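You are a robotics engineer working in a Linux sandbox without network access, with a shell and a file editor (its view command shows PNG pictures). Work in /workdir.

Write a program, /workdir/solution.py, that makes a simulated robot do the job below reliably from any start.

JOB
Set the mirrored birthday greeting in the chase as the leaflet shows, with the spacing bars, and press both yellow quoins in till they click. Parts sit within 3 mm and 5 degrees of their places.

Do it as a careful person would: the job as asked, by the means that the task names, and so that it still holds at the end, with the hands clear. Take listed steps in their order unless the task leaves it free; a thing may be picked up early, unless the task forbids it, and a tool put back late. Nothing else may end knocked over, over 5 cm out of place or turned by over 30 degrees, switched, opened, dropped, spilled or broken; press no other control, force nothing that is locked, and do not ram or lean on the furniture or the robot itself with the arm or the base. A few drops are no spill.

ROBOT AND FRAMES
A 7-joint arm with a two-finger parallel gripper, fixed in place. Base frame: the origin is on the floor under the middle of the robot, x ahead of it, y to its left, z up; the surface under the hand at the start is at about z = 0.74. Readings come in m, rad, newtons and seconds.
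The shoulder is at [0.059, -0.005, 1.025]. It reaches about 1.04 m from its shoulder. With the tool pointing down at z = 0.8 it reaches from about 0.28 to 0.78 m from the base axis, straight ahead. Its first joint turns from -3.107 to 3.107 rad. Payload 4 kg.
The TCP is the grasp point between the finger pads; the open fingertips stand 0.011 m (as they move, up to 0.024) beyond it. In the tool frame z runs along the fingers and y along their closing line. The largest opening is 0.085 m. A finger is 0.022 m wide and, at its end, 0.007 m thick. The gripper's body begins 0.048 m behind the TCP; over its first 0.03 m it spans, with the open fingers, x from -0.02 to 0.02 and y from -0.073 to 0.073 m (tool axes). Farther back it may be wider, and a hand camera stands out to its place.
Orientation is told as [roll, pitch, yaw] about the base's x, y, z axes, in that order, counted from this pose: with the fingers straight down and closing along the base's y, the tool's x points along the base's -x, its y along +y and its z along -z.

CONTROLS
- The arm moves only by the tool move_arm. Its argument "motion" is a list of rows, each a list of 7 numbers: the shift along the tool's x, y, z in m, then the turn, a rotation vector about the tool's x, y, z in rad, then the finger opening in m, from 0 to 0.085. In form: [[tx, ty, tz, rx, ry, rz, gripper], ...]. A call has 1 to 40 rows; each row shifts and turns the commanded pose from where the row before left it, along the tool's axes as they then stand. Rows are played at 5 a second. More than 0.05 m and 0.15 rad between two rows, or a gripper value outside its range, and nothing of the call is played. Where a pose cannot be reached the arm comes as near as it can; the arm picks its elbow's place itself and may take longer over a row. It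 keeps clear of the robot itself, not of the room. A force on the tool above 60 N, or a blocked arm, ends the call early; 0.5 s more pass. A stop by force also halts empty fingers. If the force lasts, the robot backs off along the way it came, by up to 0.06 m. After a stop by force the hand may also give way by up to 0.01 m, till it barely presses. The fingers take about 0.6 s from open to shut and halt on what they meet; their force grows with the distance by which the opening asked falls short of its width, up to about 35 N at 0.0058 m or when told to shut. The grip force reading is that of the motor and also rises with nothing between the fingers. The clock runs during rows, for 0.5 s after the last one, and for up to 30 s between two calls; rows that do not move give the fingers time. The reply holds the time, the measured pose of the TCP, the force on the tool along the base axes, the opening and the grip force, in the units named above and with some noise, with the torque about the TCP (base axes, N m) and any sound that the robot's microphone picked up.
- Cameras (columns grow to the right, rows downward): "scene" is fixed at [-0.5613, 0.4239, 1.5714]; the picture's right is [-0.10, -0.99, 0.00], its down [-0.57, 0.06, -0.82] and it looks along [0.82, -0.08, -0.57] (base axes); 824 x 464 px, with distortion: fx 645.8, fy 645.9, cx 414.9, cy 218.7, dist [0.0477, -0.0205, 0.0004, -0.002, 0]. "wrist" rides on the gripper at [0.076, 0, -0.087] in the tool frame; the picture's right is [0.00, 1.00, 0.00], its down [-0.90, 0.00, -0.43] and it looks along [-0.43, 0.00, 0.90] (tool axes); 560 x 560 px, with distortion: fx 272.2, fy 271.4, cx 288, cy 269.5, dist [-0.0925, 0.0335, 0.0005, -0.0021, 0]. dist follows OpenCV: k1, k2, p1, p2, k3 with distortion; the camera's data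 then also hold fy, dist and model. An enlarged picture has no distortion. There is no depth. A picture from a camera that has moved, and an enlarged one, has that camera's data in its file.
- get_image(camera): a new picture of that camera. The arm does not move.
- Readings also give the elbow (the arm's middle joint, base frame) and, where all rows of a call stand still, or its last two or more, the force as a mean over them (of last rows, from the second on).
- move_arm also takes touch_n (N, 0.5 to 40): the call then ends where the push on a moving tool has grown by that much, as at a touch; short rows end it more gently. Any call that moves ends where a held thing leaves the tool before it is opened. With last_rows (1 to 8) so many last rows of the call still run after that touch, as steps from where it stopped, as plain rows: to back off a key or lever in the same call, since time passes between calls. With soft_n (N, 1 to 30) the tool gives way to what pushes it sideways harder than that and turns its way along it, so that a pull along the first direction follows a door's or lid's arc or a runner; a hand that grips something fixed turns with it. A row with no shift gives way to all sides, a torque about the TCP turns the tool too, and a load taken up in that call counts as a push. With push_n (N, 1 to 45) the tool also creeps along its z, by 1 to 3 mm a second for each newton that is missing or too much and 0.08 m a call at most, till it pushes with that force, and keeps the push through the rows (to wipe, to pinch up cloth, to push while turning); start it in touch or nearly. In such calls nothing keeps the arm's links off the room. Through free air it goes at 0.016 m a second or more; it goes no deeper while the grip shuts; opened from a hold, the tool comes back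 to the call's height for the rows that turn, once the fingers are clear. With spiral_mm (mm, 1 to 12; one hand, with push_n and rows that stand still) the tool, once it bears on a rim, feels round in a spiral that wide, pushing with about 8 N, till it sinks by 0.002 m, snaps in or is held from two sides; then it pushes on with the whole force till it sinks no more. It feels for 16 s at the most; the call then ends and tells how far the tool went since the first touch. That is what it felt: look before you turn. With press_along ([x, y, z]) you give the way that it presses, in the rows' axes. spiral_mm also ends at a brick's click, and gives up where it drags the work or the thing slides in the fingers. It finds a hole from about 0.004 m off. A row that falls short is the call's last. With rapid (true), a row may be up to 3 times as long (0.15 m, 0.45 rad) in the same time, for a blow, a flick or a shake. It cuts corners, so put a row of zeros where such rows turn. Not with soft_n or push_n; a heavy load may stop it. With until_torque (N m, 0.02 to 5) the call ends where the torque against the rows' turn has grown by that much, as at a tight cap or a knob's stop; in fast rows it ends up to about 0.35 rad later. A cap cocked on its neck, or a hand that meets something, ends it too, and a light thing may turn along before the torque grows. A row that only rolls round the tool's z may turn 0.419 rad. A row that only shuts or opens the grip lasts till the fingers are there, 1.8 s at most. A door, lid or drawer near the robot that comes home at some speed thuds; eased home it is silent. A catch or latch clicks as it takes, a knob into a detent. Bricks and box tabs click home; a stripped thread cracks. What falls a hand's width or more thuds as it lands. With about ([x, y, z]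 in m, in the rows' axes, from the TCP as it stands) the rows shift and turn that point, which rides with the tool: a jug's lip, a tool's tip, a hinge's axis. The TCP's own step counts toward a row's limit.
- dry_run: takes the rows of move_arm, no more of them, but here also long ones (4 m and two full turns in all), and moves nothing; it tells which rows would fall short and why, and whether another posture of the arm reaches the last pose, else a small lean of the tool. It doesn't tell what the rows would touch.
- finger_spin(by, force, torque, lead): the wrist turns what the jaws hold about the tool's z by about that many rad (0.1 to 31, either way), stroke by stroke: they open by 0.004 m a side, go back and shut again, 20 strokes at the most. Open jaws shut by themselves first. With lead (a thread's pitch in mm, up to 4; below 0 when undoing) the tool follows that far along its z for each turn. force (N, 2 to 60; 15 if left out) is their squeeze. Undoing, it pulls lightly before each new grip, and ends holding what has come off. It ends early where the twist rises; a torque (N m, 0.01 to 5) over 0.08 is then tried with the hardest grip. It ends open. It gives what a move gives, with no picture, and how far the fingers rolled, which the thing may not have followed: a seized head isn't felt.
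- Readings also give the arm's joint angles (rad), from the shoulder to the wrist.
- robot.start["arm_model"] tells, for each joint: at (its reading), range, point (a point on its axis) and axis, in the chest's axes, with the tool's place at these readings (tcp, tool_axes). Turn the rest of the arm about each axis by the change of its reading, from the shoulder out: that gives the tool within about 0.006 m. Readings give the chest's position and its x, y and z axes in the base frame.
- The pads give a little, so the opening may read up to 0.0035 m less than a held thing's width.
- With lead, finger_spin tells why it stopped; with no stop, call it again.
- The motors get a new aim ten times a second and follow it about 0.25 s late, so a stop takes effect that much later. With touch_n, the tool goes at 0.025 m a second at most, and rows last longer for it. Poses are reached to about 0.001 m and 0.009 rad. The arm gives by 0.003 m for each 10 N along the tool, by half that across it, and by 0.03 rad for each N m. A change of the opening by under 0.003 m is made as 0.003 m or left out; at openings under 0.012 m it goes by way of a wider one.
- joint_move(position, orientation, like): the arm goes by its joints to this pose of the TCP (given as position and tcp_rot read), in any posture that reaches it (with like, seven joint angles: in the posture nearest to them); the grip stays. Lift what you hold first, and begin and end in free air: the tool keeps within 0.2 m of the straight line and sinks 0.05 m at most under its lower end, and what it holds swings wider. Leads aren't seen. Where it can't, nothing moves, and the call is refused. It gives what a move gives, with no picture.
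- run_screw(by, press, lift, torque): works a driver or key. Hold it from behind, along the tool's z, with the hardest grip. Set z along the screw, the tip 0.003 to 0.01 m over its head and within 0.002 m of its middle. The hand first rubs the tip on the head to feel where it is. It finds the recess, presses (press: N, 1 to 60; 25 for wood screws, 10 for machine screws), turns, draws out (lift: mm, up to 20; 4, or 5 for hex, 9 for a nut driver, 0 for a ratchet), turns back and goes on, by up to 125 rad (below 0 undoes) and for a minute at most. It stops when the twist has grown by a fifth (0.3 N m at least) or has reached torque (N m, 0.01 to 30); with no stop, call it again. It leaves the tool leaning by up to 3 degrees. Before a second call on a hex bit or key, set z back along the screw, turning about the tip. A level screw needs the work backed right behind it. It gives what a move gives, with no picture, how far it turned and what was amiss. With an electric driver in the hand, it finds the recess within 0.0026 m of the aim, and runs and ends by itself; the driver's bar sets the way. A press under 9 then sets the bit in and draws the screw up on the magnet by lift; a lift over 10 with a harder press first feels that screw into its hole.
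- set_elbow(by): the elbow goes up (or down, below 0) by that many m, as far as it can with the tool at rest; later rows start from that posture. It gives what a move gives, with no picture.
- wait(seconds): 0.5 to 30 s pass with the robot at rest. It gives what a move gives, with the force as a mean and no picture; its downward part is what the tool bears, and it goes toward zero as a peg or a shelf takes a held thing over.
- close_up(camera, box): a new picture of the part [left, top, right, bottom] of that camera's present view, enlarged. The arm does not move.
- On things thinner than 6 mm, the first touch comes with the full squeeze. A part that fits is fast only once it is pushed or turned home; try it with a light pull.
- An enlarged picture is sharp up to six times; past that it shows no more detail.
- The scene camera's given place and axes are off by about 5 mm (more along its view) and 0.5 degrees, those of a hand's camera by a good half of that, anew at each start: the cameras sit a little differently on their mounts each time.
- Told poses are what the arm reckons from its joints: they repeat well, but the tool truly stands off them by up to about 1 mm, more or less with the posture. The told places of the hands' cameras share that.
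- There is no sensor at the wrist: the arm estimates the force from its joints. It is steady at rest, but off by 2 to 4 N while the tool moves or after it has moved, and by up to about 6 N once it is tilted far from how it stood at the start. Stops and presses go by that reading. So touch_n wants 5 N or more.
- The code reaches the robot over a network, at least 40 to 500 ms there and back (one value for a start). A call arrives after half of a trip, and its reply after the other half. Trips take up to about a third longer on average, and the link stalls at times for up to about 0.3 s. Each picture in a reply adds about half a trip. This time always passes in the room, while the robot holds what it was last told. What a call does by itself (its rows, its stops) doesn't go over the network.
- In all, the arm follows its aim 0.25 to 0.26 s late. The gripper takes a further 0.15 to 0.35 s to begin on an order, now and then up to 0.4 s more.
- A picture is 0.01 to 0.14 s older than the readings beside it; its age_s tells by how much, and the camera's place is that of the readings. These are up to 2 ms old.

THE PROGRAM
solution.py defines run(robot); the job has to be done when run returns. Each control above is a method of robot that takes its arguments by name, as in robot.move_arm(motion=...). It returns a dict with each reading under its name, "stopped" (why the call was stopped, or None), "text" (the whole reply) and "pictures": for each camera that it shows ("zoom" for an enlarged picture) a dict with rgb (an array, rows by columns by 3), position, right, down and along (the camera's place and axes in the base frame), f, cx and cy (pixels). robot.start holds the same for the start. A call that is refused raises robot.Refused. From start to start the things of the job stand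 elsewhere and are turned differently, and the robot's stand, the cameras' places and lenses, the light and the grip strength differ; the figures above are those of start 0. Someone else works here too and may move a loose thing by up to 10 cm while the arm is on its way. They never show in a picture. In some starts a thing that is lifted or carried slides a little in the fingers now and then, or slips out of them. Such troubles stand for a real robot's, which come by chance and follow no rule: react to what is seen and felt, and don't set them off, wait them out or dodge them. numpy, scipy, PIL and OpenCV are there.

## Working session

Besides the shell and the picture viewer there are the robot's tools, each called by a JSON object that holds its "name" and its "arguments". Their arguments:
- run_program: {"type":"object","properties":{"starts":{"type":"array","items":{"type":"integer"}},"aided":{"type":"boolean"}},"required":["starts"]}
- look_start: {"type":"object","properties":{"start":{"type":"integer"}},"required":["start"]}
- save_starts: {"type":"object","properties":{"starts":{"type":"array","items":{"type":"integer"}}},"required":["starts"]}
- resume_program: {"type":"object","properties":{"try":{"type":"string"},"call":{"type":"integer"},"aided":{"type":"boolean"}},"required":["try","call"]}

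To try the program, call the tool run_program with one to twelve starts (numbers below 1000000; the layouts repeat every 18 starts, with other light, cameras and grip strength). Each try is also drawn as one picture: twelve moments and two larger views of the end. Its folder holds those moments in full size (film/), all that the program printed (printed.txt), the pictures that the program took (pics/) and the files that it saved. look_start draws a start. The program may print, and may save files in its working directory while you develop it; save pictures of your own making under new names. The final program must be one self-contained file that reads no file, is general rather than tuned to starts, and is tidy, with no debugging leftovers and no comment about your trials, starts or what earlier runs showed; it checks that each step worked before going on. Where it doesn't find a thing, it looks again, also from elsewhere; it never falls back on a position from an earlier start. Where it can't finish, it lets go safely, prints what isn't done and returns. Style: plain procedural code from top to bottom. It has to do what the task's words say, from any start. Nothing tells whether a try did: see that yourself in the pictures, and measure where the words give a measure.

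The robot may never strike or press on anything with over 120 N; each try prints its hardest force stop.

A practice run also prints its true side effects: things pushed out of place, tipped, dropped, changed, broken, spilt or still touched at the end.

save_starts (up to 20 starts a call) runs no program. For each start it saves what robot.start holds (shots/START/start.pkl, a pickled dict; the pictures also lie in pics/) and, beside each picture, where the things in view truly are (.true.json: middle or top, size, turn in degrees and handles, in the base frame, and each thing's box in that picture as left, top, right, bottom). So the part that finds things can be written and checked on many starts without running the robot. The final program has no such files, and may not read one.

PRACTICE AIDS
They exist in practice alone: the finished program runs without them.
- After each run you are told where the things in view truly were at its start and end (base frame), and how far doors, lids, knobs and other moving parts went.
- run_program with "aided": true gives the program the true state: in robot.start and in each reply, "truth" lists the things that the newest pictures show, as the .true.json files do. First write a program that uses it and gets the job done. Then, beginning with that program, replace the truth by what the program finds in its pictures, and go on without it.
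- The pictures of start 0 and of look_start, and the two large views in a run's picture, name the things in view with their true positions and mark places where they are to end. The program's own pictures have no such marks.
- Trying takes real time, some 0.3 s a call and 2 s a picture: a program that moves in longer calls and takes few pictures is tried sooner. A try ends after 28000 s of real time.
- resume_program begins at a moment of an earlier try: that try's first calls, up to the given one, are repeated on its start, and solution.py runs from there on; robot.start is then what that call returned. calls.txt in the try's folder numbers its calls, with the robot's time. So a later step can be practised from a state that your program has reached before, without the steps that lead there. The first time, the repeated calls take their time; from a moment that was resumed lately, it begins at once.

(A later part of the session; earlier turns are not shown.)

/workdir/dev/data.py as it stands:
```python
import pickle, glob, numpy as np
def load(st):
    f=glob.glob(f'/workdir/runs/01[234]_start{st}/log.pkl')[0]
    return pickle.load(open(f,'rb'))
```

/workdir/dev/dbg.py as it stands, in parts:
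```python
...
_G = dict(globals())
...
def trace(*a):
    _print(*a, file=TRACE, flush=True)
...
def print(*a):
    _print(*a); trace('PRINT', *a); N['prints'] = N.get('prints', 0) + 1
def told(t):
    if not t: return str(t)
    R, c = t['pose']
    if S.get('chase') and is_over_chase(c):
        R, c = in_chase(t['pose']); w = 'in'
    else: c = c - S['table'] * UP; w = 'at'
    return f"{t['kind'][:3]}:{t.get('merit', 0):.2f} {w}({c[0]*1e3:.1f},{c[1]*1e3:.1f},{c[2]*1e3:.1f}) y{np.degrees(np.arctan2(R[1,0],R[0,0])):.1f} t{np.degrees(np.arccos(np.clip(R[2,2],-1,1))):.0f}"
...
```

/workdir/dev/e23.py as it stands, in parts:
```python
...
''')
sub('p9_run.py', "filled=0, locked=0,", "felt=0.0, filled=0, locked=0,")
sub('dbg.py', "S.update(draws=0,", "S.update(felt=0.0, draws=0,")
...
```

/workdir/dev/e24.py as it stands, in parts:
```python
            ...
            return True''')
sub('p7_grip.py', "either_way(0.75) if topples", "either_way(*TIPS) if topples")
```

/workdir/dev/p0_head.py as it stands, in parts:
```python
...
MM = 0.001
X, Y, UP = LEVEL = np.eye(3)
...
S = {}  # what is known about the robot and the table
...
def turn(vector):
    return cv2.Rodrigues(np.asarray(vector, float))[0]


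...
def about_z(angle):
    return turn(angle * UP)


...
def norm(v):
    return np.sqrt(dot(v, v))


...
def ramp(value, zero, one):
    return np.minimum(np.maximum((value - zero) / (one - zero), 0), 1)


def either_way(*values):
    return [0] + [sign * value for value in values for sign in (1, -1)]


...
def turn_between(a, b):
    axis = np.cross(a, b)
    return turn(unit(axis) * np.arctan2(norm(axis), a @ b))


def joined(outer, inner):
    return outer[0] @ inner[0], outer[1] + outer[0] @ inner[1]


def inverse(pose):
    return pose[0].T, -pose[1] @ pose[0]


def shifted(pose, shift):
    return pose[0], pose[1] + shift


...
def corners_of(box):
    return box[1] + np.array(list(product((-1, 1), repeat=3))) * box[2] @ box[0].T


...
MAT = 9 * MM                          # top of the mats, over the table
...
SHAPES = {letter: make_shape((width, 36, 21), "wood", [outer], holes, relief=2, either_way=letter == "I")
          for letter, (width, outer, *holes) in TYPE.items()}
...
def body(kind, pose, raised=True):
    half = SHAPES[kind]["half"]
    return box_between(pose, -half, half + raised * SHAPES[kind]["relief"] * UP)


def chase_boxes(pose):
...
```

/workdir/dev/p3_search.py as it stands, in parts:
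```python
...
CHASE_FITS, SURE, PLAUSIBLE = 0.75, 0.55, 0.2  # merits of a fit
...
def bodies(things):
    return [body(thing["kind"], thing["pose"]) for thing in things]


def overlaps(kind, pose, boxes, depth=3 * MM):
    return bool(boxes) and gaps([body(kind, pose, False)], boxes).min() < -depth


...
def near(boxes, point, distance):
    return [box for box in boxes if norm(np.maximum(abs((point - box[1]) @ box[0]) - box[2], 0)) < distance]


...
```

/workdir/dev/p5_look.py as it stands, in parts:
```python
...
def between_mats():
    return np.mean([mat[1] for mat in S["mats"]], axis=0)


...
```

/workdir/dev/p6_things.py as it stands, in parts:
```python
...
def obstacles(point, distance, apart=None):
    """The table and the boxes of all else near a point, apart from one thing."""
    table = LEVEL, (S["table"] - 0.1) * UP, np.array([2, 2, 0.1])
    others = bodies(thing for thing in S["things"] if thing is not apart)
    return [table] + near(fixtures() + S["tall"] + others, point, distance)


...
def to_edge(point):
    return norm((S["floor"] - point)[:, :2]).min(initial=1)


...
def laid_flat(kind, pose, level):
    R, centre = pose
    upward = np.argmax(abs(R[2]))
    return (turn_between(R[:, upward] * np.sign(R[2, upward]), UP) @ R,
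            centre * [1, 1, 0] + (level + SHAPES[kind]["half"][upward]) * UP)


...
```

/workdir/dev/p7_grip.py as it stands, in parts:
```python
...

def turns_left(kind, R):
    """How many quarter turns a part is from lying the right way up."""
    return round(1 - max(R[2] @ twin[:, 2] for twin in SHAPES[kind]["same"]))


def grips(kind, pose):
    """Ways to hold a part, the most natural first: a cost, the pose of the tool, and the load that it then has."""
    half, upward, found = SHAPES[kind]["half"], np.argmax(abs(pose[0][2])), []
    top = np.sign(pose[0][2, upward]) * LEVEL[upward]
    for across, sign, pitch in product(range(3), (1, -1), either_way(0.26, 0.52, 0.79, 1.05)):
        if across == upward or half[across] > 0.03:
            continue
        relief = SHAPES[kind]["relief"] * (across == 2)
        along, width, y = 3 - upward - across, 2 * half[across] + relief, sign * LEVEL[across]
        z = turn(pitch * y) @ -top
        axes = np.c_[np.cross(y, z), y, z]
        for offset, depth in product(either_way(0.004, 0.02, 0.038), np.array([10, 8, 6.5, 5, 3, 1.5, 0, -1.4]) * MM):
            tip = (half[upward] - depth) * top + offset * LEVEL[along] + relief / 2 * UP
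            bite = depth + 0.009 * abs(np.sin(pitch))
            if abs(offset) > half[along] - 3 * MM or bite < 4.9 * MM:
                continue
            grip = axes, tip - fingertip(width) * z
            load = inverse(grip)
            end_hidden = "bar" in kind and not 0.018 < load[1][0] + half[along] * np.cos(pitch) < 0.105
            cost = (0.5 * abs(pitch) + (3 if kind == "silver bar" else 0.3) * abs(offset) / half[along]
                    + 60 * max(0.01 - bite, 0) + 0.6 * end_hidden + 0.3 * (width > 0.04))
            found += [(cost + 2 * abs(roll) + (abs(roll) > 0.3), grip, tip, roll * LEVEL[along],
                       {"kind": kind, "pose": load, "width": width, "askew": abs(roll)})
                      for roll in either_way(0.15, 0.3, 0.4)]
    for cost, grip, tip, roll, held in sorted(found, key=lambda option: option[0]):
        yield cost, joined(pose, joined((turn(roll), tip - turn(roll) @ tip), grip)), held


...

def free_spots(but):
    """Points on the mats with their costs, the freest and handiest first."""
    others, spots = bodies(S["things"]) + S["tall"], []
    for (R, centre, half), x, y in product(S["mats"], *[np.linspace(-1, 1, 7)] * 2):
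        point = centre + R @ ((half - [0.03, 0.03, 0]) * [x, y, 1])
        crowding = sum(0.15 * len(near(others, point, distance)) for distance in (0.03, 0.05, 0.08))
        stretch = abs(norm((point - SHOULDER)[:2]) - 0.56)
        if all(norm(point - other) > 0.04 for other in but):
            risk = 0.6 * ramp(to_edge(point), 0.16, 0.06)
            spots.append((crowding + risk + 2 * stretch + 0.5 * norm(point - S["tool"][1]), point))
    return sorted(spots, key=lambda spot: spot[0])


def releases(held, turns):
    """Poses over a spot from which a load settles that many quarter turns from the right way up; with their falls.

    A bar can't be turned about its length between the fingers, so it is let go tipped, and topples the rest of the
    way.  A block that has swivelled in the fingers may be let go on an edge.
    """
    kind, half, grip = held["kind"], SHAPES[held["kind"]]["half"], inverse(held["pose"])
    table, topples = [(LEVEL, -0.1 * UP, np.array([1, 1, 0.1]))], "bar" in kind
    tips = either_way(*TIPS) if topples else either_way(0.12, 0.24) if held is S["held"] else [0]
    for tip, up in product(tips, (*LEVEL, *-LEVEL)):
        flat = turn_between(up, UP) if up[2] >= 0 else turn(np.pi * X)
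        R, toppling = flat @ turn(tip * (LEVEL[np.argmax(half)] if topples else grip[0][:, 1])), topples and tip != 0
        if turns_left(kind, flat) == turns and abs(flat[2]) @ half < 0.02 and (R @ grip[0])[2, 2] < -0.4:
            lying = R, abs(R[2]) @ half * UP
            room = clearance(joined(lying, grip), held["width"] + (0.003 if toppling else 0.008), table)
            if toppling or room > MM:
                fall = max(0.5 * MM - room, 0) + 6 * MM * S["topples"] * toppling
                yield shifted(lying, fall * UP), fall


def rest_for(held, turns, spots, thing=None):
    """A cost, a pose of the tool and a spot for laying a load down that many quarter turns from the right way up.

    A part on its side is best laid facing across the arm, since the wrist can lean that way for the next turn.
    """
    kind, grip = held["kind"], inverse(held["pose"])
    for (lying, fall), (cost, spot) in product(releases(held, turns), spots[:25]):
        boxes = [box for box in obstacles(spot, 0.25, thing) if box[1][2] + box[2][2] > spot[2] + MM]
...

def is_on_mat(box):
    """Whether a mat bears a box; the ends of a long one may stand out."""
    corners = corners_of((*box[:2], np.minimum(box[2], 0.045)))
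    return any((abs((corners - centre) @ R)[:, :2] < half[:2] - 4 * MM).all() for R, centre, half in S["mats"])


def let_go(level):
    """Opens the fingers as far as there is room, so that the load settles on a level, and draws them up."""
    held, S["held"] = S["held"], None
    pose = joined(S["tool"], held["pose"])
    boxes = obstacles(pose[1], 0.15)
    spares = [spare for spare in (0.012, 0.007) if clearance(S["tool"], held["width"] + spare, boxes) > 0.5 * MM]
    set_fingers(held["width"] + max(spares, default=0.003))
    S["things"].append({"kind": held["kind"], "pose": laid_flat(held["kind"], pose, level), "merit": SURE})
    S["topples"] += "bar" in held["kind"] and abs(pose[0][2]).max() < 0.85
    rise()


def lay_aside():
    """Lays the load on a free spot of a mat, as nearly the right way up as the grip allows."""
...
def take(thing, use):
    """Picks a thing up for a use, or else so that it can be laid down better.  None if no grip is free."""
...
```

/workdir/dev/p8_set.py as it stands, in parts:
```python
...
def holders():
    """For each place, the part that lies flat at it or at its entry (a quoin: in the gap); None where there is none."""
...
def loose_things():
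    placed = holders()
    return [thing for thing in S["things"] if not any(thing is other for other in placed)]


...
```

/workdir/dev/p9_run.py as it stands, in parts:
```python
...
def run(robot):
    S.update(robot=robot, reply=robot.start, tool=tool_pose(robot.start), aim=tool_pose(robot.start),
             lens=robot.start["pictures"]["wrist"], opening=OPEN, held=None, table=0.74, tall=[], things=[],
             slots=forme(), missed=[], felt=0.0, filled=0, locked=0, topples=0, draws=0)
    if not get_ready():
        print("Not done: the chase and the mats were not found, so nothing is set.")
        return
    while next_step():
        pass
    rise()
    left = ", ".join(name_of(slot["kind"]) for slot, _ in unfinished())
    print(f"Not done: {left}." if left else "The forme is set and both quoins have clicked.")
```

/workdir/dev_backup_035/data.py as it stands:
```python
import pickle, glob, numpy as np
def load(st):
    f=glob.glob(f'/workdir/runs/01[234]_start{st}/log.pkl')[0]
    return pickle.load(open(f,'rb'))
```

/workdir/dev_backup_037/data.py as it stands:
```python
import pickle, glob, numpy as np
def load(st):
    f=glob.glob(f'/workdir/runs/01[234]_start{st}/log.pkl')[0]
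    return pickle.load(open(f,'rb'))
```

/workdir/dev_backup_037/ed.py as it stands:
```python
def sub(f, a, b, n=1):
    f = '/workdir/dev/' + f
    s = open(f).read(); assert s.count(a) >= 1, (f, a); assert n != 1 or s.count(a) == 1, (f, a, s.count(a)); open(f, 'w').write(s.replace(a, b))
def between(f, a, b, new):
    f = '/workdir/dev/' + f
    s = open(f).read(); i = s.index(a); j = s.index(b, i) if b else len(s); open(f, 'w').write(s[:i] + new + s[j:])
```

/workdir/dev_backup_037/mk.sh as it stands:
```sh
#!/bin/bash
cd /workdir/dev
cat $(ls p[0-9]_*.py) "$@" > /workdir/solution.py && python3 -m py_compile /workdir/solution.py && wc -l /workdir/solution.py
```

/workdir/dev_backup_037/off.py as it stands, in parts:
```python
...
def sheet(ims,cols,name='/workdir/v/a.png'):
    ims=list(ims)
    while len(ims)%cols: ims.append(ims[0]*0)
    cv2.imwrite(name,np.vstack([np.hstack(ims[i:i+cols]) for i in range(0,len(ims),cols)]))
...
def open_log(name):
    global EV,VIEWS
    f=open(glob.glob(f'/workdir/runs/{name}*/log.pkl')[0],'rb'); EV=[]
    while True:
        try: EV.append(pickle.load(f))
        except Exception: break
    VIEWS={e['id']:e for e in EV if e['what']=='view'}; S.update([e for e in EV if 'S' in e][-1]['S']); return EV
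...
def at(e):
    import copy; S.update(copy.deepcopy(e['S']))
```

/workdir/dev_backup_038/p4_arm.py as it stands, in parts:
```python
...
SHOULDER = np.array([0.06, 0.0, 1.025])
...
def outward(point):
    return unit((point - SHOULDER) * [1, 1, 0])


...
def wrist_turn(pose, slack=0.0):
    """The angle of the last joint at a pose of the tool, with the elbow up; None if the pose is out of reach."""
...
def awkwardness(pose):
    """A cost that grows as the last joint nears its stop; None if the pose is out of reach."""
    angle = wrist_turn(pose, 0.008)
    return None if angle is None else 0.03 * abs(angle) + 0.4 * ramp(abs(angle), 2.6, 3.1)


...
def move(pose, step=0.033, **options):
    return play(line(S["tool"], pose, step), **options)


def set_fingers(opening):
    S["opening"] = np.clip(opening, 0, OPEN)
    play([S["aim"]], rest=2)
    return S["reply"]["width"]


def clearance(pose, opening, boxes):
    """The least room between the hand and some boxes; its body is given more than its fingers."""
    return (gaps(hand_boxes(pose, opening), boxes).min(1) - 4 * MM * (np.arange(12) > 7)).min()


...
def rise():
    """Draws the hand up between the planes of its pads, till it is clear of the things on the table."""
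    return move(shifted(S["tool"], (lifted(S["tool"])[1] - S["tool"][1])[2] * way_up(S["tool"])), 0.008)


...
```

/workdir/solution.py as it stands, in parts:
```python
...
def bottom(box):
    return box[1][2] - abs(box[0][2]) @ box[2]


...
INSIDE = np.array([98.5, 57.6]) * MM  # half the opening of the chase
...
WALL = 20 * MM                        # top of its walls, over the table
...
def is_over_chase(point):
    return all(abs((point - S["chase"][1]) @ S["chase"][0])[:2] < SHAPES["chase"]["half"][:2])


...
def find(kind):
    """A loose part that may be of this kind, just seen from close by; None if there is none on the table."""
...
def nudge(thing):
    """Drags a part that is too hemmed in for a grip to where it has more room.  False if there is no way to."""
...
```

```bash
cd /workdir/dev; cat > e25.py <<'EOF'
from ed import *
between('p7_grip.py', 'def free_spots(', 'def is_on_mat(', '''def free_spots(but):
    """Points on the mats, the freest and handiest first: each with its cost and, at an edge, the way over that."""
    others, spots = bodies(S["things"]) + S["tall"], []
    for (R, centre, half), x, y in product(S["mats"], range(-4, 5), range(-4, 5)):
        way = R @ np.trunc([x / 4, y / 4, 0])
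        point = centre + R @ ((half - [0.03, 0.03, 0]) * np.clip([x / 3, y / 3, 1], -1, 1)) + 0.014 * way
        crowding = sum(0.15 * len(near(others, point, distance)) for distance in (0.03, 0.05, 0.08))
        stretch = 2 * abs(norm((point - SHOULDER)[:2]) - 0.56) + 0.5 * norm(point - S["tool"][1])
        edge = to_edge(point + 0.05 * way)
        if abs(x * y) < 16 and edge > 0.05 * norm(way) and all(norm(point - other) > 0.04 for other in but):
            spots.append((crowding + stretch + 0.6 * ramp(edge, 0.16, 0.06), point, way))
    return sorted(spots, key=lambda spot: spot[0])


def releases(held, turns):
    """Poses over a spot from which a load settles that many quarter turns from the right way up.

    A block that has swivelled in the fingers may be let go on an edge.
    """
    kind, half, grip = held["kind"], SHAPES[held["kind"]]["half"], inverse(held["pose"])
    table = [(LEVEL, -0.1 * UP, np.array([1, 1, 0.1]))]
    tips = either_way(0.12, 0.24) if held is S["held"] and "bar" not in kind else [0]
    for tip, up in product(tips, (*LEVEL, *-LEVEL)):
        flat = turn_between(up, UP) if up[2] >= 0 else turn(np.pi * X)
        R = flat @ turn(tip * grip[0][:, 1])
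        lying = R, abs(R[2]) @ half * UP
        if (turns_left(kind, flat) == turns and abs(flat[2]) @ half < 0.02 and (R @ grip[0])[2, 2] < -0.4
                and clearance(joined(lying, grip), held["width"] + 0.008, table) > MM):
            yield lying


def has_room(held, part, spare, boxes):
    """Whether the hand can bring its load down to a pose among some boxes, and open there by the spare width."""
    pose = joined(part, inverse(held["pose"]))
    return all(wrist_turn(shifted(pose, height * UP), 5 * MM) is not None for height in (0, 0.05)) and (
        not boxes or not overlaps(held["kind"], part, boxes, -8 * MM)
        and clearance(pose, held["width"] + spare, boxes) > 2 * MM)


def rest_for(held, turns, spots, thing=None):
    """A cost, a pose of the tool, a spot and its way, for leaving a load that many turns from the right way up.

    A block on its side is best laid facing across the arm, since the wrist can lean that way for the next turn.
    A bar on its side can't be turned up in the fingers: it is laid along the edge of a mat, to be tipped off.
    """
    kind, grip = held["kind"], inverse(held["pose"])
    tipping = bool("bar" in kind and not turns and abs(grip[0][2, 1]) > 0.7 and abs(held["pose"][1][0]) < 0.012)
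    spots = [spot for spot in spots if spot[2].any() == tipping][:56 if tipping else 25]
    for lying, (cost, spot, way) in product(releases(held, turns + tipping), spots):
        boxes = [box for box in obstacles(spot, 0.25, thing) if box[1][2] + box[2][2] > spot[2] + MM]
        spins = ([turn_between(lying[0] @ grip[0][:, 1] * [1, 1, 0], side * way) for side in (1, -1)] if tipping
                 else [about_z(step * np.pi / 6) for step in range(12)])
        parts = [joined((spin, spot), lying) for spin in spins]
        strains = [(strain + 0.7 * abs(part[0][:, 2] @ outward(spot)), step) for step, part in enumerate(parts)
                   for strain in [awkwardness(joined(part, grip))] if strain is not None]
        for strain, step in sorted(strains):
            if is_on_mat(body(kind, parts[step])) and all(
                    has_room(held, shifted(parts[step], share * SWEEP * way), 0.012 * (1 + tipping), boxes)
                    for share in ((0, 0.5, 1) if tipping else [0])):
                return 0.3 * (cost - spots[0][0]) + strain, joined(parts[step], grip), spot, way
    return None


''')
sub('p7_grip.py', '''    S["topples"] += "bar" in held["kind"] and abs(pose[0][2]).max() < 0.85
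    rise()
''', '''    rise()


def tip_off(way):
    """Opens the fingers and sweeps the bar that they held over the edge of a mat, so that it rolls a quarter turn."""
    held, S["held"] = S["held"], None
    R, centre = joined(S["tool"], held["pose"])
    set_fingers(held["width"] + 0.024)
    move(shifted(S["tool"], SWEEP * way), 2 * MM, touch_n=12)
    rolled = turn(np.pi / 2 * np.cross(UP, way)) @ R, centre + SWEEP * way
    S["things"].append({"kind": held["kind"], "pose": laid_flat(held["kind"], rolled, S["table"]), "merit": SURE})
    rise()
''')
sub('p7_grip.py', '''                rise()
                continue
        else:''', '''                rise()
                continue
            if S["held"] and plan[3].any():
                tip_off(plan[3])
        else:''')
sub('p7_grip.py', '''def turns_left(''', '''SWEEP = 0.036  # the stroke that tips a bar off a mat


def turns_left(''')
sub('p9_run.py', " topples=0,", "")
EOF
python3 e25.py
cat > t55.py <<'EOF'
exec(open('/workdir/dev/off.py').read())
import sys
for run in sys.argv[1:]:
  open_log(run); steps=[e for e in EV if e['what']=='step']
  out=[]
  for kind,slot in (('brown bar',7),('red bar',16)):
    for e in steps:
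        at(e); S.setdefault('floor',np.zeros((0,3))); S['felt']=0.0
        if all(holders()[:slot]): break
    S['reply']={'joint angles':[0]*7}
    th=[t for t in S['things'] if t['kind']==kind]
    if not th: continue
    th=th[0]; ax=np.argmax(SHAPES[kind]['half'])
    pose=laid_flat(kind,(th['pose'][0]@turn(np.pi/2*LEVEL[ax]*(1-turns_left(kind,th['pose'][0]))),th['pose'][1]),S['table']+MAT)
    held=[h for c,p,h in grips(kind,pose)][0]
    n=0; spots=free_spots([]); t0=time.time()
    for sp in spots:
        if sp[2].any() and rest_for(held,0,[sp],th): n+=1
    out.append((kind,len(loose_things()),n,sum(sp[2].any() for sp in spots),round(time.time()-t0,2)))
  print(run,out)
EOF
python3 t55.py $(for i in 0 1 2 3 4 5 6 7; do echo 037_start3000$i; done) $(for i in 08 09 10 11 12 13 14 15; do echo 038_start300$i; done) 2>&1 | sed 's/np.int64//g'
```

```text
037_start30000 [('red bar', 6, 25, (56), 0.14)]
037_start30001 [('brown bar', 15, 4, (56), 0.14), ('red bar', 6, 16, (56), 0.15)]
037_start30002 [('brown bar', 13, 7, (56), 0.12), ('red bar', 4, 25, (56), 0.14)]
037_start30003 [('brown bar', 15, 6, (56), 0.13), ('red bar', 6, 23, (56), 0.16)]
037_start30004 [('brown bar', 15, 2, (56), 0.12), ('red bar', 6, 26, (56), 0.14)]
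037_start30005 [('brown bar', 18, 1, (56), 0.12), ('red bar', 5, 21, (56), 0.13)]
037_start30006 [('brown bar', 12, 6, (56), 0.11), ('red bar', 14, 10, (56), 0.14)]
037_start30007 [('brown bar', 13, 8, (56), 0.12), ('red bar', 4, 22, (56), 0.14)]
038_start30008 [('brown bar', 16, 0, (50), 0.12), ('red bar', 6, 10, (50), 0.12)]
038_start30009 [('brown bar', 12, 5, (28), 0.06), ('red bar', 4, 23, (50), 0.13)]
038_start30010 [('brown bar', 13, 1, (49), 0.09), ('red bar', 5, 23, (49), 0.12)]
038_start30011 [('brown bar', 13, 2, (49), 0.09), ('red bar', 13, 5, (49), 0.1)]
038_start30012 [('brown bar', 12, 8, (49), 0.11), ('red bar', 4, 19, (49), 0.12)]
038_start30013 [('brown bar', 13, 5, (49), 0.09), ('red bar', 4, 19, (49), 0.12)]
038_start30014 [('brown bar', 13, 5, (49), 0.11), ('red bar', 4, 20, (49), 0.13)]
038_start30015 [('brown bar', 20, 4, (49), 0.11), ('red bar', 20, 2, (49), 0.1)]
```

```bash
cd /workdir/dev; cat > t56.py <<'EOF'
exec(open('/workdir/dev/off.py').read())
import sys
from collections import Counter
ims=[]
for run in sys.argv[1:]:
    open_log(run); steps=[e for e in EV if e['what']=='step']; kind,slot='brown bar',7
    for e in steps:
        at(e); S.setdefault('floor',np.zeros((0,3))); S['felt']=0.0
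        if all(holders()[:slot]): break
    S['reply']={'joint angles':[0]*7}
    th=[t for t in S['things'] if t['kind']==kind][0]
    pose=laid_flat(kind,(th['pose'][0]@turn(np.pi/2*X*(1-turns_left(kind,th['pose'][0]))),th['pose'][1]),S['table']+MAT)
    held=[h for c,p,h in grips(kind,pose)][0]; grip=inverse(held['pose'])
    im=np.full((500,500,3),255,np.uint8); mid=between_mats()
    px=lambda p:np.int32((np.atleast_2d(p)[:,:2]-mid[:2])*[1,-1]*520+250)
    for p in S['floor'][::7]: cv2.circle(im,tuple(map(int,px(p)[0])),1,(180,180,180),-1)
    for bs,c in ((S['tall'],(200,200,255)),(S['mats'],(150,220,150)),(chase_boxes(S['chase']),(150,150,150)),(bodies(t for t in S['things'] if t is not th),(50,120,200))):
        for b in bs: cv2.fillConvexPoly(im,cv2.convexHull(px(corners_of(b))),c)
    lying=next(releases(held,1)); C=Counter()
    for cost,spot,way in free_spots([]):
        if not way.any(): continue
        boxes=[box for box in obstacles(spot,0.25,th) if box[1][2]+box[2][2]>spot[2]+MM]
        best=0
        for side in (1,-1):
            part=joined((turn_between(lying[0]@grip[0][:,1]*[1,1,0],side*way),spot),lying)
            P=[shifted(part,s*SWEEP*way) for s in (0,.5,1)]
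            k=0 if not is_on_mat(body(kind,part)) else 1 if awkwardness(joined(part,grip)) is None else 2 if overlaps(kind,P[0],boxes,-8*MM) else 3 if overlaps(kind,P[2],boxes,-8*MM) else 4 if not all(has_room(held,p,0.024,boxes) for p in P) else 5
            best=max(best,k)
        C['mat reach start land hand ok'.split()[best]]+=1
        cv2.circle(im,tuple(map(int,px(spot)[0])),3,[(0,0,0),(255,0,255),(0,0,255),(255,0,0),(255,255,0),(0,160,0)][best],-1)
    print(run,dict(C)); ims.append(im)
sheet(ims,3)
EOF
python3 t56.py 037_start30004 037_start30005 038_start30008 038_start30010 038_start30011 038_start30013
```

```text
037_start30004 {'land': 3, 'start': 30, 'mat': 16, 'hand': 3, 'ok': 2, 'reach': 2}
037_start30005 {'land': 2, 'start': 28, 'mat': 16, 'hand': 2, 'ok': 1, 'reach': 7}
038_start30008 {'start': 19, 'mat': 15, 'reach': 2, 'land': 12, 'hand': 2}
038_start30010 {'start': 24, 'ok': 1, 'mat': 14, 'reach': 10}
038_start30011 {'hand': 1, 'ok': 2, 'start': 21, 'mat': 14, 'reach': 11}
038_start30013 {'start': 30, 'mat': 14, 'ok': 5}
```

View /workdir/v/a.png

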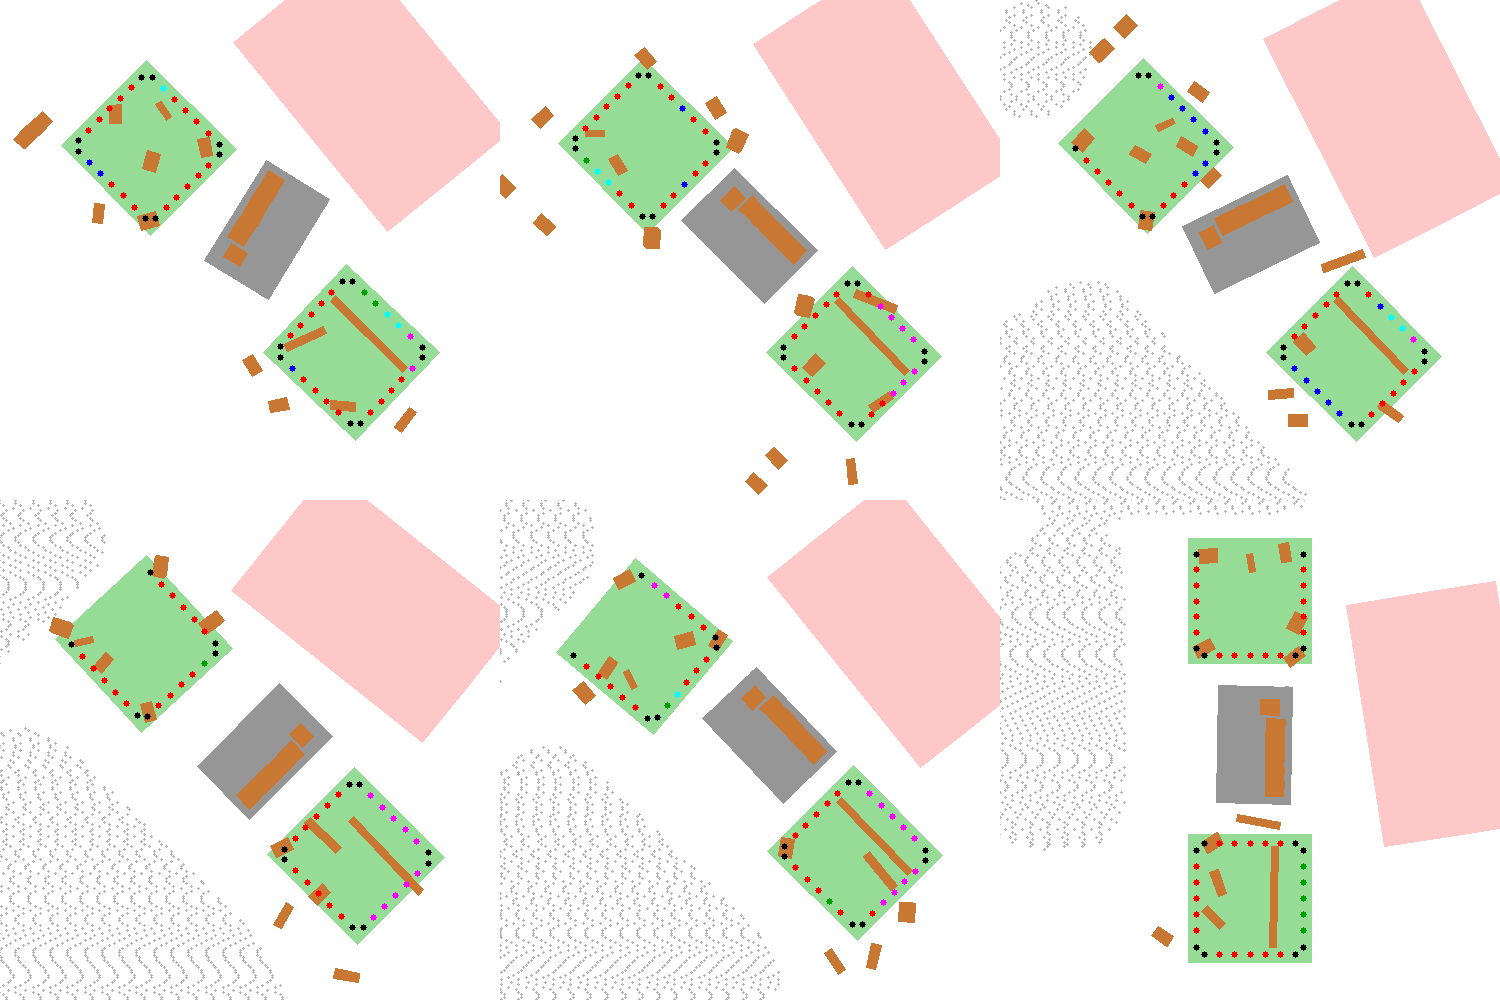

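```bash
cd /workdir/dev; cat > e26.py <<'EOF'
from ed import *
between('p7_grip.py', 'def free_spots(', 'def releases(', '''def places_to_rest():
    """Points on the mats, and points at their edges and on a wall of the chase, each with the way over that edge."""
    for R, centre, half in S["mats"]:
        for x, y in product(*[np.linspace(-1, 1, 7)] * 2):
            yield centre + R @ ((half - [0.03, 0.03, 0]) * [x, y, 1]), 0 * UP
        for way, along in product((X, Y, -X, -Y), either_way(0.03, 0.06)):
            yield centre + R @ ((half - 0.016) * way + along * np.cross(UP, way) + half * UP), R @ way
    R, centre = S["chase"]
    yield centre - (INSIDE[1] + 6 * MM) * R[:, 1] + WALL / 2 * UP, R[:, 1]


def free_spots(but):
    """Those places, each after its cost, the freest and handiest first."""
    others, spots = bodies(S["things"]) + S["tall"], []
    for point, way in places_to_rest():
        crowding = sum(0.15 * len(near(others, point, distance)) for distance in (0.03, 0.05, 0.08))
        stretch = 2 * abs(norm((point - SHOULDER)[:2]) - 0.56) + 0.5 * norm(point - S["tool"][1])
        edge = to_edge(point + 0.05 * way)
        if edge > 0.05 * norm(way) and all(norm(point - other) > 0.04 for other in but):
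            spots.append((crowding + stretch + 0.6 * ramp(edge, 0.16, 0.06), point, way))
    return sorted(spots, key=lambda spot: spot[0])


''')
sub('p7_grip.py', "[:56 if tipping else 25]", "[:41 if tipping else 25]")
sub('p7_grip.py', "if is_on_mat(body(kind, parts[step])) and all(", "if (tipping or is_on_mat(body(kind, parts[step]))) and all(")
sub('p7_grip.py', "it is laid along the edge of a mat, to be tipped off.", "it is laid along an edge, to be tipped off.")
sub('p7_grip.py', "over the edge of a mat, so that", "over an edge, so that")
sub('p7_grip.py', "tips a bar off a mat", "tips a bar over an edge")
EOF
python3 e26.py
python3 t55.py $(for i in 1 2 3 4 5 6 7; do echo 037_start3000$i; done) $(for i in 08 09 10 11 12 13 14 15; do echo 038_start300$i; done) 2>&1 | sed 's/np.int64//g'
cat > j_roll.py <<'EOF'
FLIP, MODE = [False], [None]
_turns_left, _places = turns_left, places_to_rest
def turns_left(kind, R):
    n = _turns_left(kind, R)
    return 1 - n if FLIP[0] and 'bar' in kind else n
def places_to_rest():
    for p, w in _places():
        if not w.any() or MODE[0] is None or is_over_chase(p) == MODE[0]: yield p, w
def tip_off(way):
    h = S['held']; pose = joined(S['tool'], h['pose'])
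    trace('  tipoff', 'wall' if is_over_chase(pose[1]) else 'mat', 'fall', round((bottom(body(h['kind'], pose)) - S['table']) * 1e3, 1))
    _G['tip_off'](way)
_rest = rest_for
def rest_for(held, turns, spots, thing=None):
    if FLIP[0] and turns == 0:   # make an upright bar count as lying on its side
        Q = turn(np.pi / 2 * LEVEL[np.argmax(SHAPES[held['kind']]['half'])])
        real = held['pose']; sh = SHAPES[held['kind']]; half = sh['half']
        FLIP[0] = False; sh['half'] = abs(Q.T) @ half
        try: return _rest(dict(held, pose=(real[0] @ Q, real[1])), 0, spots, thing)
        finally: FLIP[0] = True; sh['half'] = half
    return _rest(held, turns, spots, thing)
def next_step():
    for trial in range(22):
        kind = 'brown bar' if trial < 14 else 'red bar'
        FLIP[0] = False; MODE[0] = None
        thing = find(kind)
        got = thing and take(thing, None)
        if not got:
            trace('TRIAL none', told(thing), got)
            if thing and got is None: nudge(thing)
            continue
        rolled = abs(S['held']['pose'][0][1, 2]) > 0.7
        FLIP[0] = not rolled
        MODE[0] = None if trial % 4 < 2 and kind == 'brown bar' else False
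        if not rest_for(S['held'], 0, free_spots([])): MODE[0] = None
        trace('TRIAL', kind, 'rolled' if rolled else 'upright', told(thing), f'cpu {time.process_time():.0f}')
        lay_aside()
    return False
EOF
./mk.sh dbg.py j_roll.py; python3 -c "import ast;ast.parse(open('/workdir/solution.py').read())"
```

```text
037_start30001 [('brown bar', 15, 6, (41), 0.11), ('red bar', 6, 16, (41), 0.11)]
037_start30002 [('brown bar', 13, 8, (41), 0.1), ('red bar', 4, 25, (41), 0.12)]
037_start30003 [('brown bar', 15, 8, (41), 0.11), ('red bar', 6, 24, (41), 0.16)]
037_start30004 [('brown bar', 15, 3, (41), 0.1), ('red bar', 6, 26, (41), 0.12)]
037_start30005 [('brown bar', 18, 2, (41), 0.09), ('red bar', 5, 21, (41), 0.11)]
037_start30006 [('brown bar', 12, 7, (41), 0.09), ('red bar', 14, 11, (41), 0.1)]
037_start30007 [('brown bar', 13, 9, (41), 0.09), ('red bar', 4, 21, (41), 0.1)]
038_start30008 [('brown bar', 16, 1, (36), 0.08), ('red bar', 6, 10, (36), 0.12)]
038_start30009 [('brown bar', 12, 6, (21), 0.06), ('red bar', 4, 23, (36), 0.11)]
038_start30010 [('brown bar', 13, 3, (36), 0.07), ('red bar', 5, 23, (36), 0.1)]
038_start30011 [('brown bar', 13, 3, (36), 0.08), ('red bar', 13, 6, (36), 0.09)]
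038_start30012 [('brown bar', 12, 9, (36), 0.15), ('red bar', 4, 20, (36), 0.11)]
038_start30013 [('brown bar', 13, 6, (36), 0.08), ('red bar', 4, 19, (36), 0.1)]
038_start30014 [('brown bar', 13, 6, (36), 0.08), ('red bar', 4, 20, (36), 0.11)]
038_start30015 [('brown bar', 20, 5, (36), 0.08), ('red bar', 20, 3, (36), 0.09)]
2176 /workdir/solution.py
```

```bash
cd /workdir/dev; cat > t57.py <<'EOF'
exec(open('/workdir/dev/off.py').read())
exec(open('/workdir/dev/j_roll.py').read())
for run in ('039_start30008','039_start30009','039_start30010','039_start30011'):
  open_log(run); e=[e for e in EV if e['what']=='load'][3]; at(e)
  S['reply']={'joint angles':[0]*7}
  for MODE[0] in (None,False,True):
    FLIP[0]=True
    p=rest_for(S['held'],0,free_spots([]))
    print(run,MODE,p and (round(p[0],2),is_over_chase(p[2]),p[3],bottom(body('brown bar',joined(p[1],S['held']['pose'])))-S['table']), S['held']['pose'][1])
EOF
python3 t57.py
```

```text
039_start30008 [None] (np.float64(0.2), True, array([-0.44,  0.9 , -0.  ]), np.float64(0.01999921525725734)) [0.   0.   0.02]
039_start30008 [False] None [0.   0.   0.02]
039_start30008 [True] (np.float64(0.2), True, array([-0.44,  0.9 , -0.  ]), np.float64(0.01999921525725734)) [0.   0.   0.02]
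039_start30009 [None] (np.float64(0.06), True, array([-0.56,  0.83, -0.  ]), np.float64(0.020000916549382075)) [0.   0.   0.02]
039_start30009 [False] (np.float64(0.75), False, array([0.71, 0.71, 0.  ]), np.float64(0.008999999999999897)) [0.   0.   0.02]
039_start30009 [True] (np.float64(0.06), True, array([-0.56,  0.83, -0.  ]), np.float64(0.020000916549382075)) [0.   0.   0.02]
039_start30010 [None] None [-0.02  0.    0.02]
039_start30010 [False] None [-0.02  0.    0.02]
039_start30010 [True] None [-0.02  0.    0.02]
039_start30011 [None] (np.float64(0.74), True, array([ 0.72,  0.69, -0.  ]), np.float64(0.01999996422836714)) [0.   0.   0.02]
039_start30011 [False] None [0.   0.   0.02]
039_start30011 [True] (np.float64(0.74), True, array([ 0.72,  0.69, -0.  ]), np.float64(0.01999996422836714)) [0.   0.   0.02]
```

{"name": "run_program", "arguments": {"starts": [30008,30009,30011,30013], "aided": true}}

```text
start 30008: the program ran to its end; ended at 911 s after 396 calls; force stops 0; side effects: none; picture: runs/040_start30008/film.png
truly, at the start (base frame, m): steel chase middle [0.434, 0.418, 0.75], turned 26.0 degrees; star block middle [0.666, 0.051, 0.761], turned -32.0 degrees; letter h block middle [0.137, 0.479, 0.752], turned 155.0 degrees; letter a block middle [0.112, 0.598, 0.761], turned -43.0 degrees; letter p block middle [0.393, 0.592, 0.761], turned -176.0 degrees; letter p block middle [0.623, 0.151, 0.761], turned -161.0 degrees; letter y block middle [0.233, 0.444, 0.761], turned 172.0 degrees; star block middle [0.206, 0.525, 0.761], turned -141.0 degrees; letter b block middle [0.312, 0.586, 0.761], turned -120.0 degrees; letter i block middle [0.27, 0.628, 0.761], turned -65.0 degrees; letter r block middle [0.525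, 0.06, 0.752], turned -90.0 degrees; letter t block middle [0.222, 0.571, 0.761], turned 59.0 degrees; letter h block middle [0.334, 0.691, 0.752], turned -126.0 degrees; letter d block middle [0.538, 0.206, 0.761], turned -138.0 degrees; letter a block middle [0.158, 0.686, 0.761], turned 100.0 degrees; letter y block middle [0.211, 0.76, 0.758], turned 35.0 degrees
truly, at the end (base frame, m): steel chase middle [0.434, 0.418, 0.75], turned 26.0 degrees; star block middle [0.664, 0.052, 0.761], turned -32.0 degrees; letter h block middle [0.137, 0.479, 0.752], turned 155.0 degrees; letter a block middle [0.112, 0.598, 0.761], turned -43.0 degrees; letter p block middle [0.393, 0.592, 0.761], turned -176.0 degrees; letter p block middle [0.623, 0.152, 0.761], turned -162.0 degrees; letter y block middle [0.233, 0.444, 0.761], turned 172.0 degrees; star block middle [0.206, 0.525, 0.761], turned -141.0 degrees; letter b block middle [0.312, 0.586, 0.761], turned -120.0 degrees; letter i block middle [0.27, 0.628, 0.761], turned -65.0 degrees; letter r block middle [0.525, 0.06, 0.752], turned -90.0 degrees; letter t block middle [0.222, 0.571, 0.761], turned 59.0 degrees; letter h block middle [0.334, 0.691, 0.752], turned -126.0 degrees; letter d block middle [0.539, 0.209, 0.761], turned -139.0 degrees; letter a block middle [0.158, 0.686, 0.761], turned 100.0 degrees; letter y block middle [0.211, 0.76, 0.758], turned 35.0 degrees
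The grip on the brown bar missed.
Not done: star block, letter H, letter A, letter P, letter P, letter Y, star block, brown bar, letter B, letter I, letter R, letter T, letter H, letter D, letter A, letter Y, red bar, silver bar, quoin, quoin.
steps 0 calls 396 views 101 cpu 88

start 30009: the program ran to its end; ended at 1031 s after 471 calls; force stops 0; side effects: none; picture: runs/040_start30009/film.png
truly, at the start (base frame, m): steel chase middle [0.425, 0.381, 0.75], turned 34.0 degrees; star block middle [0.502, 0.018, 0.752], turned -26.0 degrees; letter h block middle [0.158, 0.572, 0.761], turned -48.0 degrees; letter a block middle [0.098, 0.585, 0.761], turned 29.0 degrees; letter p block middle [0.136, 0.449, 0.761], turned -145.0 degrees; letter p block middle [0.539, -0.015, 0.752], turned -56.0 degrees; letter y block middle [0.261, 0.573, 0.761], turned 28.0 degrees; star block middle [0.286, 0.633, 0.757], turned 19.0 degrees; letter b block middle [0.321, 0.528, 0.761], turned 158.0 degrees; letter i block middle [0.086, 0.489, 0.761], turned 15.0 degrees; letter r block middle [0.602, 0.002, 0.761], turned 46.0 degrees; letter t block middle [0.129, 0.528, 0.761], turned -148.0 degrees; letter h block middle [0.133, 0.677, 0.761], turned -11.0 degrees; letter d block middle [0.461, 0.163, 0.761], turned 51.0 degrees; letter a block middle [0.186, 0.477, 0.761], turned -180.0 degrees; letter y block middle [0.217, 0.647, 0.761], turned -39.0 degrees
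truly, at the end (base frame, m): steel chase middle [0.425, 0.381, 0.75], turned 34.0 degrees; star block middle [0.502, 0.018, 0.752], turned -26.0 degrees; letter h block middle [0.158, 0.572, 0.761], turned -48.0 degrees; letter a block middle [0.098, 0.585, 0.761], turned 29.0 degrees; letter p block middle [0.136, 0.449, 0.761], turned -145.0 degrees; letter p block middle [0.539, -0.015, 0.752], turned -56.0 degrees; letter y block middle [0.261, 0.573, 0.761], turned 28.0 degrees; star block middle [0.286, 0.633, 0.757], turned 19.0 degrees; letter b block middle [0.321, 0.528, 0.761], turned 158.0 degrees; letter i block middle [0.086, 0.489, 0.761], turned 15.0 degrees; letter r block middle [0.602, 0.001, 0.761], turned 47.0 degrees; letter t block middle [0.129, 0.528, 0.761], turned -148.0 degrees; letter h block middle [0.133, 0.677, 0.761], turned -11.0 degrees; letter d block middle [0.46, 0.161, 0.761], turned 52.0 degrees; letter a block middle [0.186, 0.477, 0.761], turned -180.0 degrees; letter y block middle [0.217, 0.647, 0.761], turned -39.0 degrees
The brown bar slipped out of the fingers.
Not done: star block, letter H, letter A, letter P, letter P, letter Y, star block, brown bar, letter B, letter I, letter R, letter T, letter H, letter D, letter A, letter Y, red bar, silver bar, quoin, quoin.
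steps 0 calls 471 views 130 cpu 113

start 30011: the program ran to its end; ended at 1103 s after 414 calls; force stops 0; side effects: none; picture: runs/040_start30011/film.png
truly, at the start (base frame, m): steel chase middle [0.571, 0.383, 0.75], turned -46.0 degrees; star block middle [0.619, 0.077, 0.756], turned -144.0 degrees; letter h block middle [0.285, 0.569, 0.761], turned 55.0 degrees; letter a block middle [0.216, 0.464, 0.752], turned -139.0 degrees; letter p block middle [0.176, 0.542, 0.761], turned 106.0 degrees; letter p block middle [0.694, 0.105, 0.761], turned 131.0 degrees; letter y block middle [0.409, 0.565, 0.761], turned 104.0 degrees; star block middle [0.438, 0.485, 0.761], turned 173.0 degrees; letter b block middle [0.472, 0.565, 0.761], turned -32.0 degrees; letter i block middle [0.303, 0.49, 0.761], turned 28.0 degrees; letter r block middle [0.834, 0.042, 0.755], turned 175.0 degrees; letter t block middle [0.261, 0.513, 0.761], turned -35.0 degrees; letter h block middle [0.292, 0.683, 0.761], turned -63.0 degrees; letter d block middle [0.603, 0.166, 0.761], turned 171.0 degrees; letter a block middle [0.256, 0.642, 0.761], turned -140.0 degrees; letter y block middle [0.35, 0.51, 0.761], turned 64.0 degrees
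truly, at the end (base frame, m): steel chase middle [0.571, 0.383, 0.75], turned -46.0 degrees; star block middle [0.619, 0.077, 0.756], turned -144.0 degrees; letter h block middle [0.285, 0.569, 0.761], turned 55.0 degrees; letter a block middle [0.216, 0.464, 0.752], turned -139.0 degrees; letter p block middle [0.176, 0.542, 0.761], turned 106.0 degrees; letter p block middle [0.694, 0.105, 0.761], turned 131.0 degrees; letter y block middle [0.409, 0.565, 0.761], turned 104.0 degrees; star block middle [0.438, 0.485, 0.761], turned 173.0 degrees; letter b block middle [0.473, 0.565, 0.761], turned -32.0 degrees; letter i block middle [0.303, 0.49, 0.761], turned 28.0 degrees; letter r block middle [0.834, 0.042, 0.755], turned 175.0 degrees; letter t block middle [0.261, 0.513, 0.761], turned -35.0 degrees; letter h block middle [0.292, 0.683, 0.761], turned -63.0 degrees; letter d block middle [0.603, 0.166, 0.761], turned 171.0 degrees; letter a block middle [0.256, 0.642, 0.761], turned -140.0 degrees; letter y block middle [0.35, 0.51, 0.761], turned 64.0 degrees
The grip on the brown bar missed.
The grip on the red bar missed.
The grip on the red bar missed.
Not done: star block, letter H, letter A, letter P, letter P, letter Y, star block, brown bar, letter B, letter I, letter R, letter T, letter H, letter D, letter A, letter Y, red bar, silver bar, quoin, quoin.
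steps 0 calls 414 views 113 cpu 106

start 30013: the program ran to its end; ended at 1077 s after 445 calls; force stops 1, the hardest at 60 N; side effects: none; picture: runs/040_start30013/film.png
truly, at the start (base frame, m): steel chase middle [0.492, -0.071, 0.75], turned -91.0 degrees; star block middle [0.344, -0.522, 0.752], turned -85.0 degrees; letter h block middle [0.504, 0.226, 0.761], turned -96.0 degrees; letter a block middle [0.402, 0.293, 0.761], turned -88.0 degrees; letter p block middle [0.576, 0.216, 0.761], turned -78.0 degrees; letter p block middle [0.306, -0.329, 0.752], turned 88.0 degrees; letter y block middle [0.573, 0.163, 0.761], turned -30.0 degrees; star block middle [0.506, 0.122, 0.761], turned -157.0 degrees; letter b block middle [0.568, 0.099, 0.761], turned -51.0 degrees; letter i block middle [0.484, 0.279, 0.761], turned -171.0 degrees; letter r block middle [0.314, -0.439, 0.752], turned -124.0 degrees; letter t block middle [0.55, 0.299, 0.761], turned 10.0 degrees; letter h block middle [0.629, 0.302, 0.752], turned -2.0 degrees; letter d block middle [0.41, -0.259, 0.761], turned -58.0 degrees; letter a block middle [0.434, 0.112, 0.761], turned 146.0 degrees; letter y block middle [0.45, 0.174, 0.761], turned 147.0 degrees
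truly, at the end (base frame, m): steel chase middle [0.492, -0.071, 0.75], turned -91.0 degrees; star block middle [0.344, -0.522, 0.752], turned -85.0 degrees; letter h block middle [0.504, 0.226, 0.761], turned -96.0 degrees; letter a block middle [0.402, 0.293, 0.761], turned -88.0 degrees; letter p block middle [0.576, 0.216, 0.761], turned -78.0 degrees; letter p block middle [0.306, -0.329, 0.752], turned 88.0 degrees; letter y block middle [0.573, 0.163, 0.761], turned -30.0 degrees; star block middle [0.506, 0.122, 0.761], turned -157.0 degrees; letter b block middle [0.568, 0.099, 0.761], turned -51.0 degrees; letter i block middle [0.484, 0.279, 0.761], turned -171.0 degrees; letter r block middle [0.314, -0.439, 0.752], turned -124.0 degrees; letter t block middle [0.55, 0.299, 0.761], turned 10.0 degrees; letter h block middle [0.629, 0.302, 0.752], turned -2.0 degrees; letter d block middle [0.41, -0.259, 0.761], turned -58.0 degrees; letter a block middle [0.434, 0.112, 0.761], turned 146.0 degrees; letter y block middle [0.45, 0.174, 0.761], turned 147.0 degrees
The brown bar slipped out of the fingers.
The grip on the brown bar missed.
Not done: star block, letter H, letter A, letter P, letter P, letter Y, star block, brown bar, letter B, letter I, letter R, letter T, letter H, letter D, letter A, letter Y, red bar, silver bar, quoin, quoin.
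steps 0 calls 445 views 109 cpu 103
```

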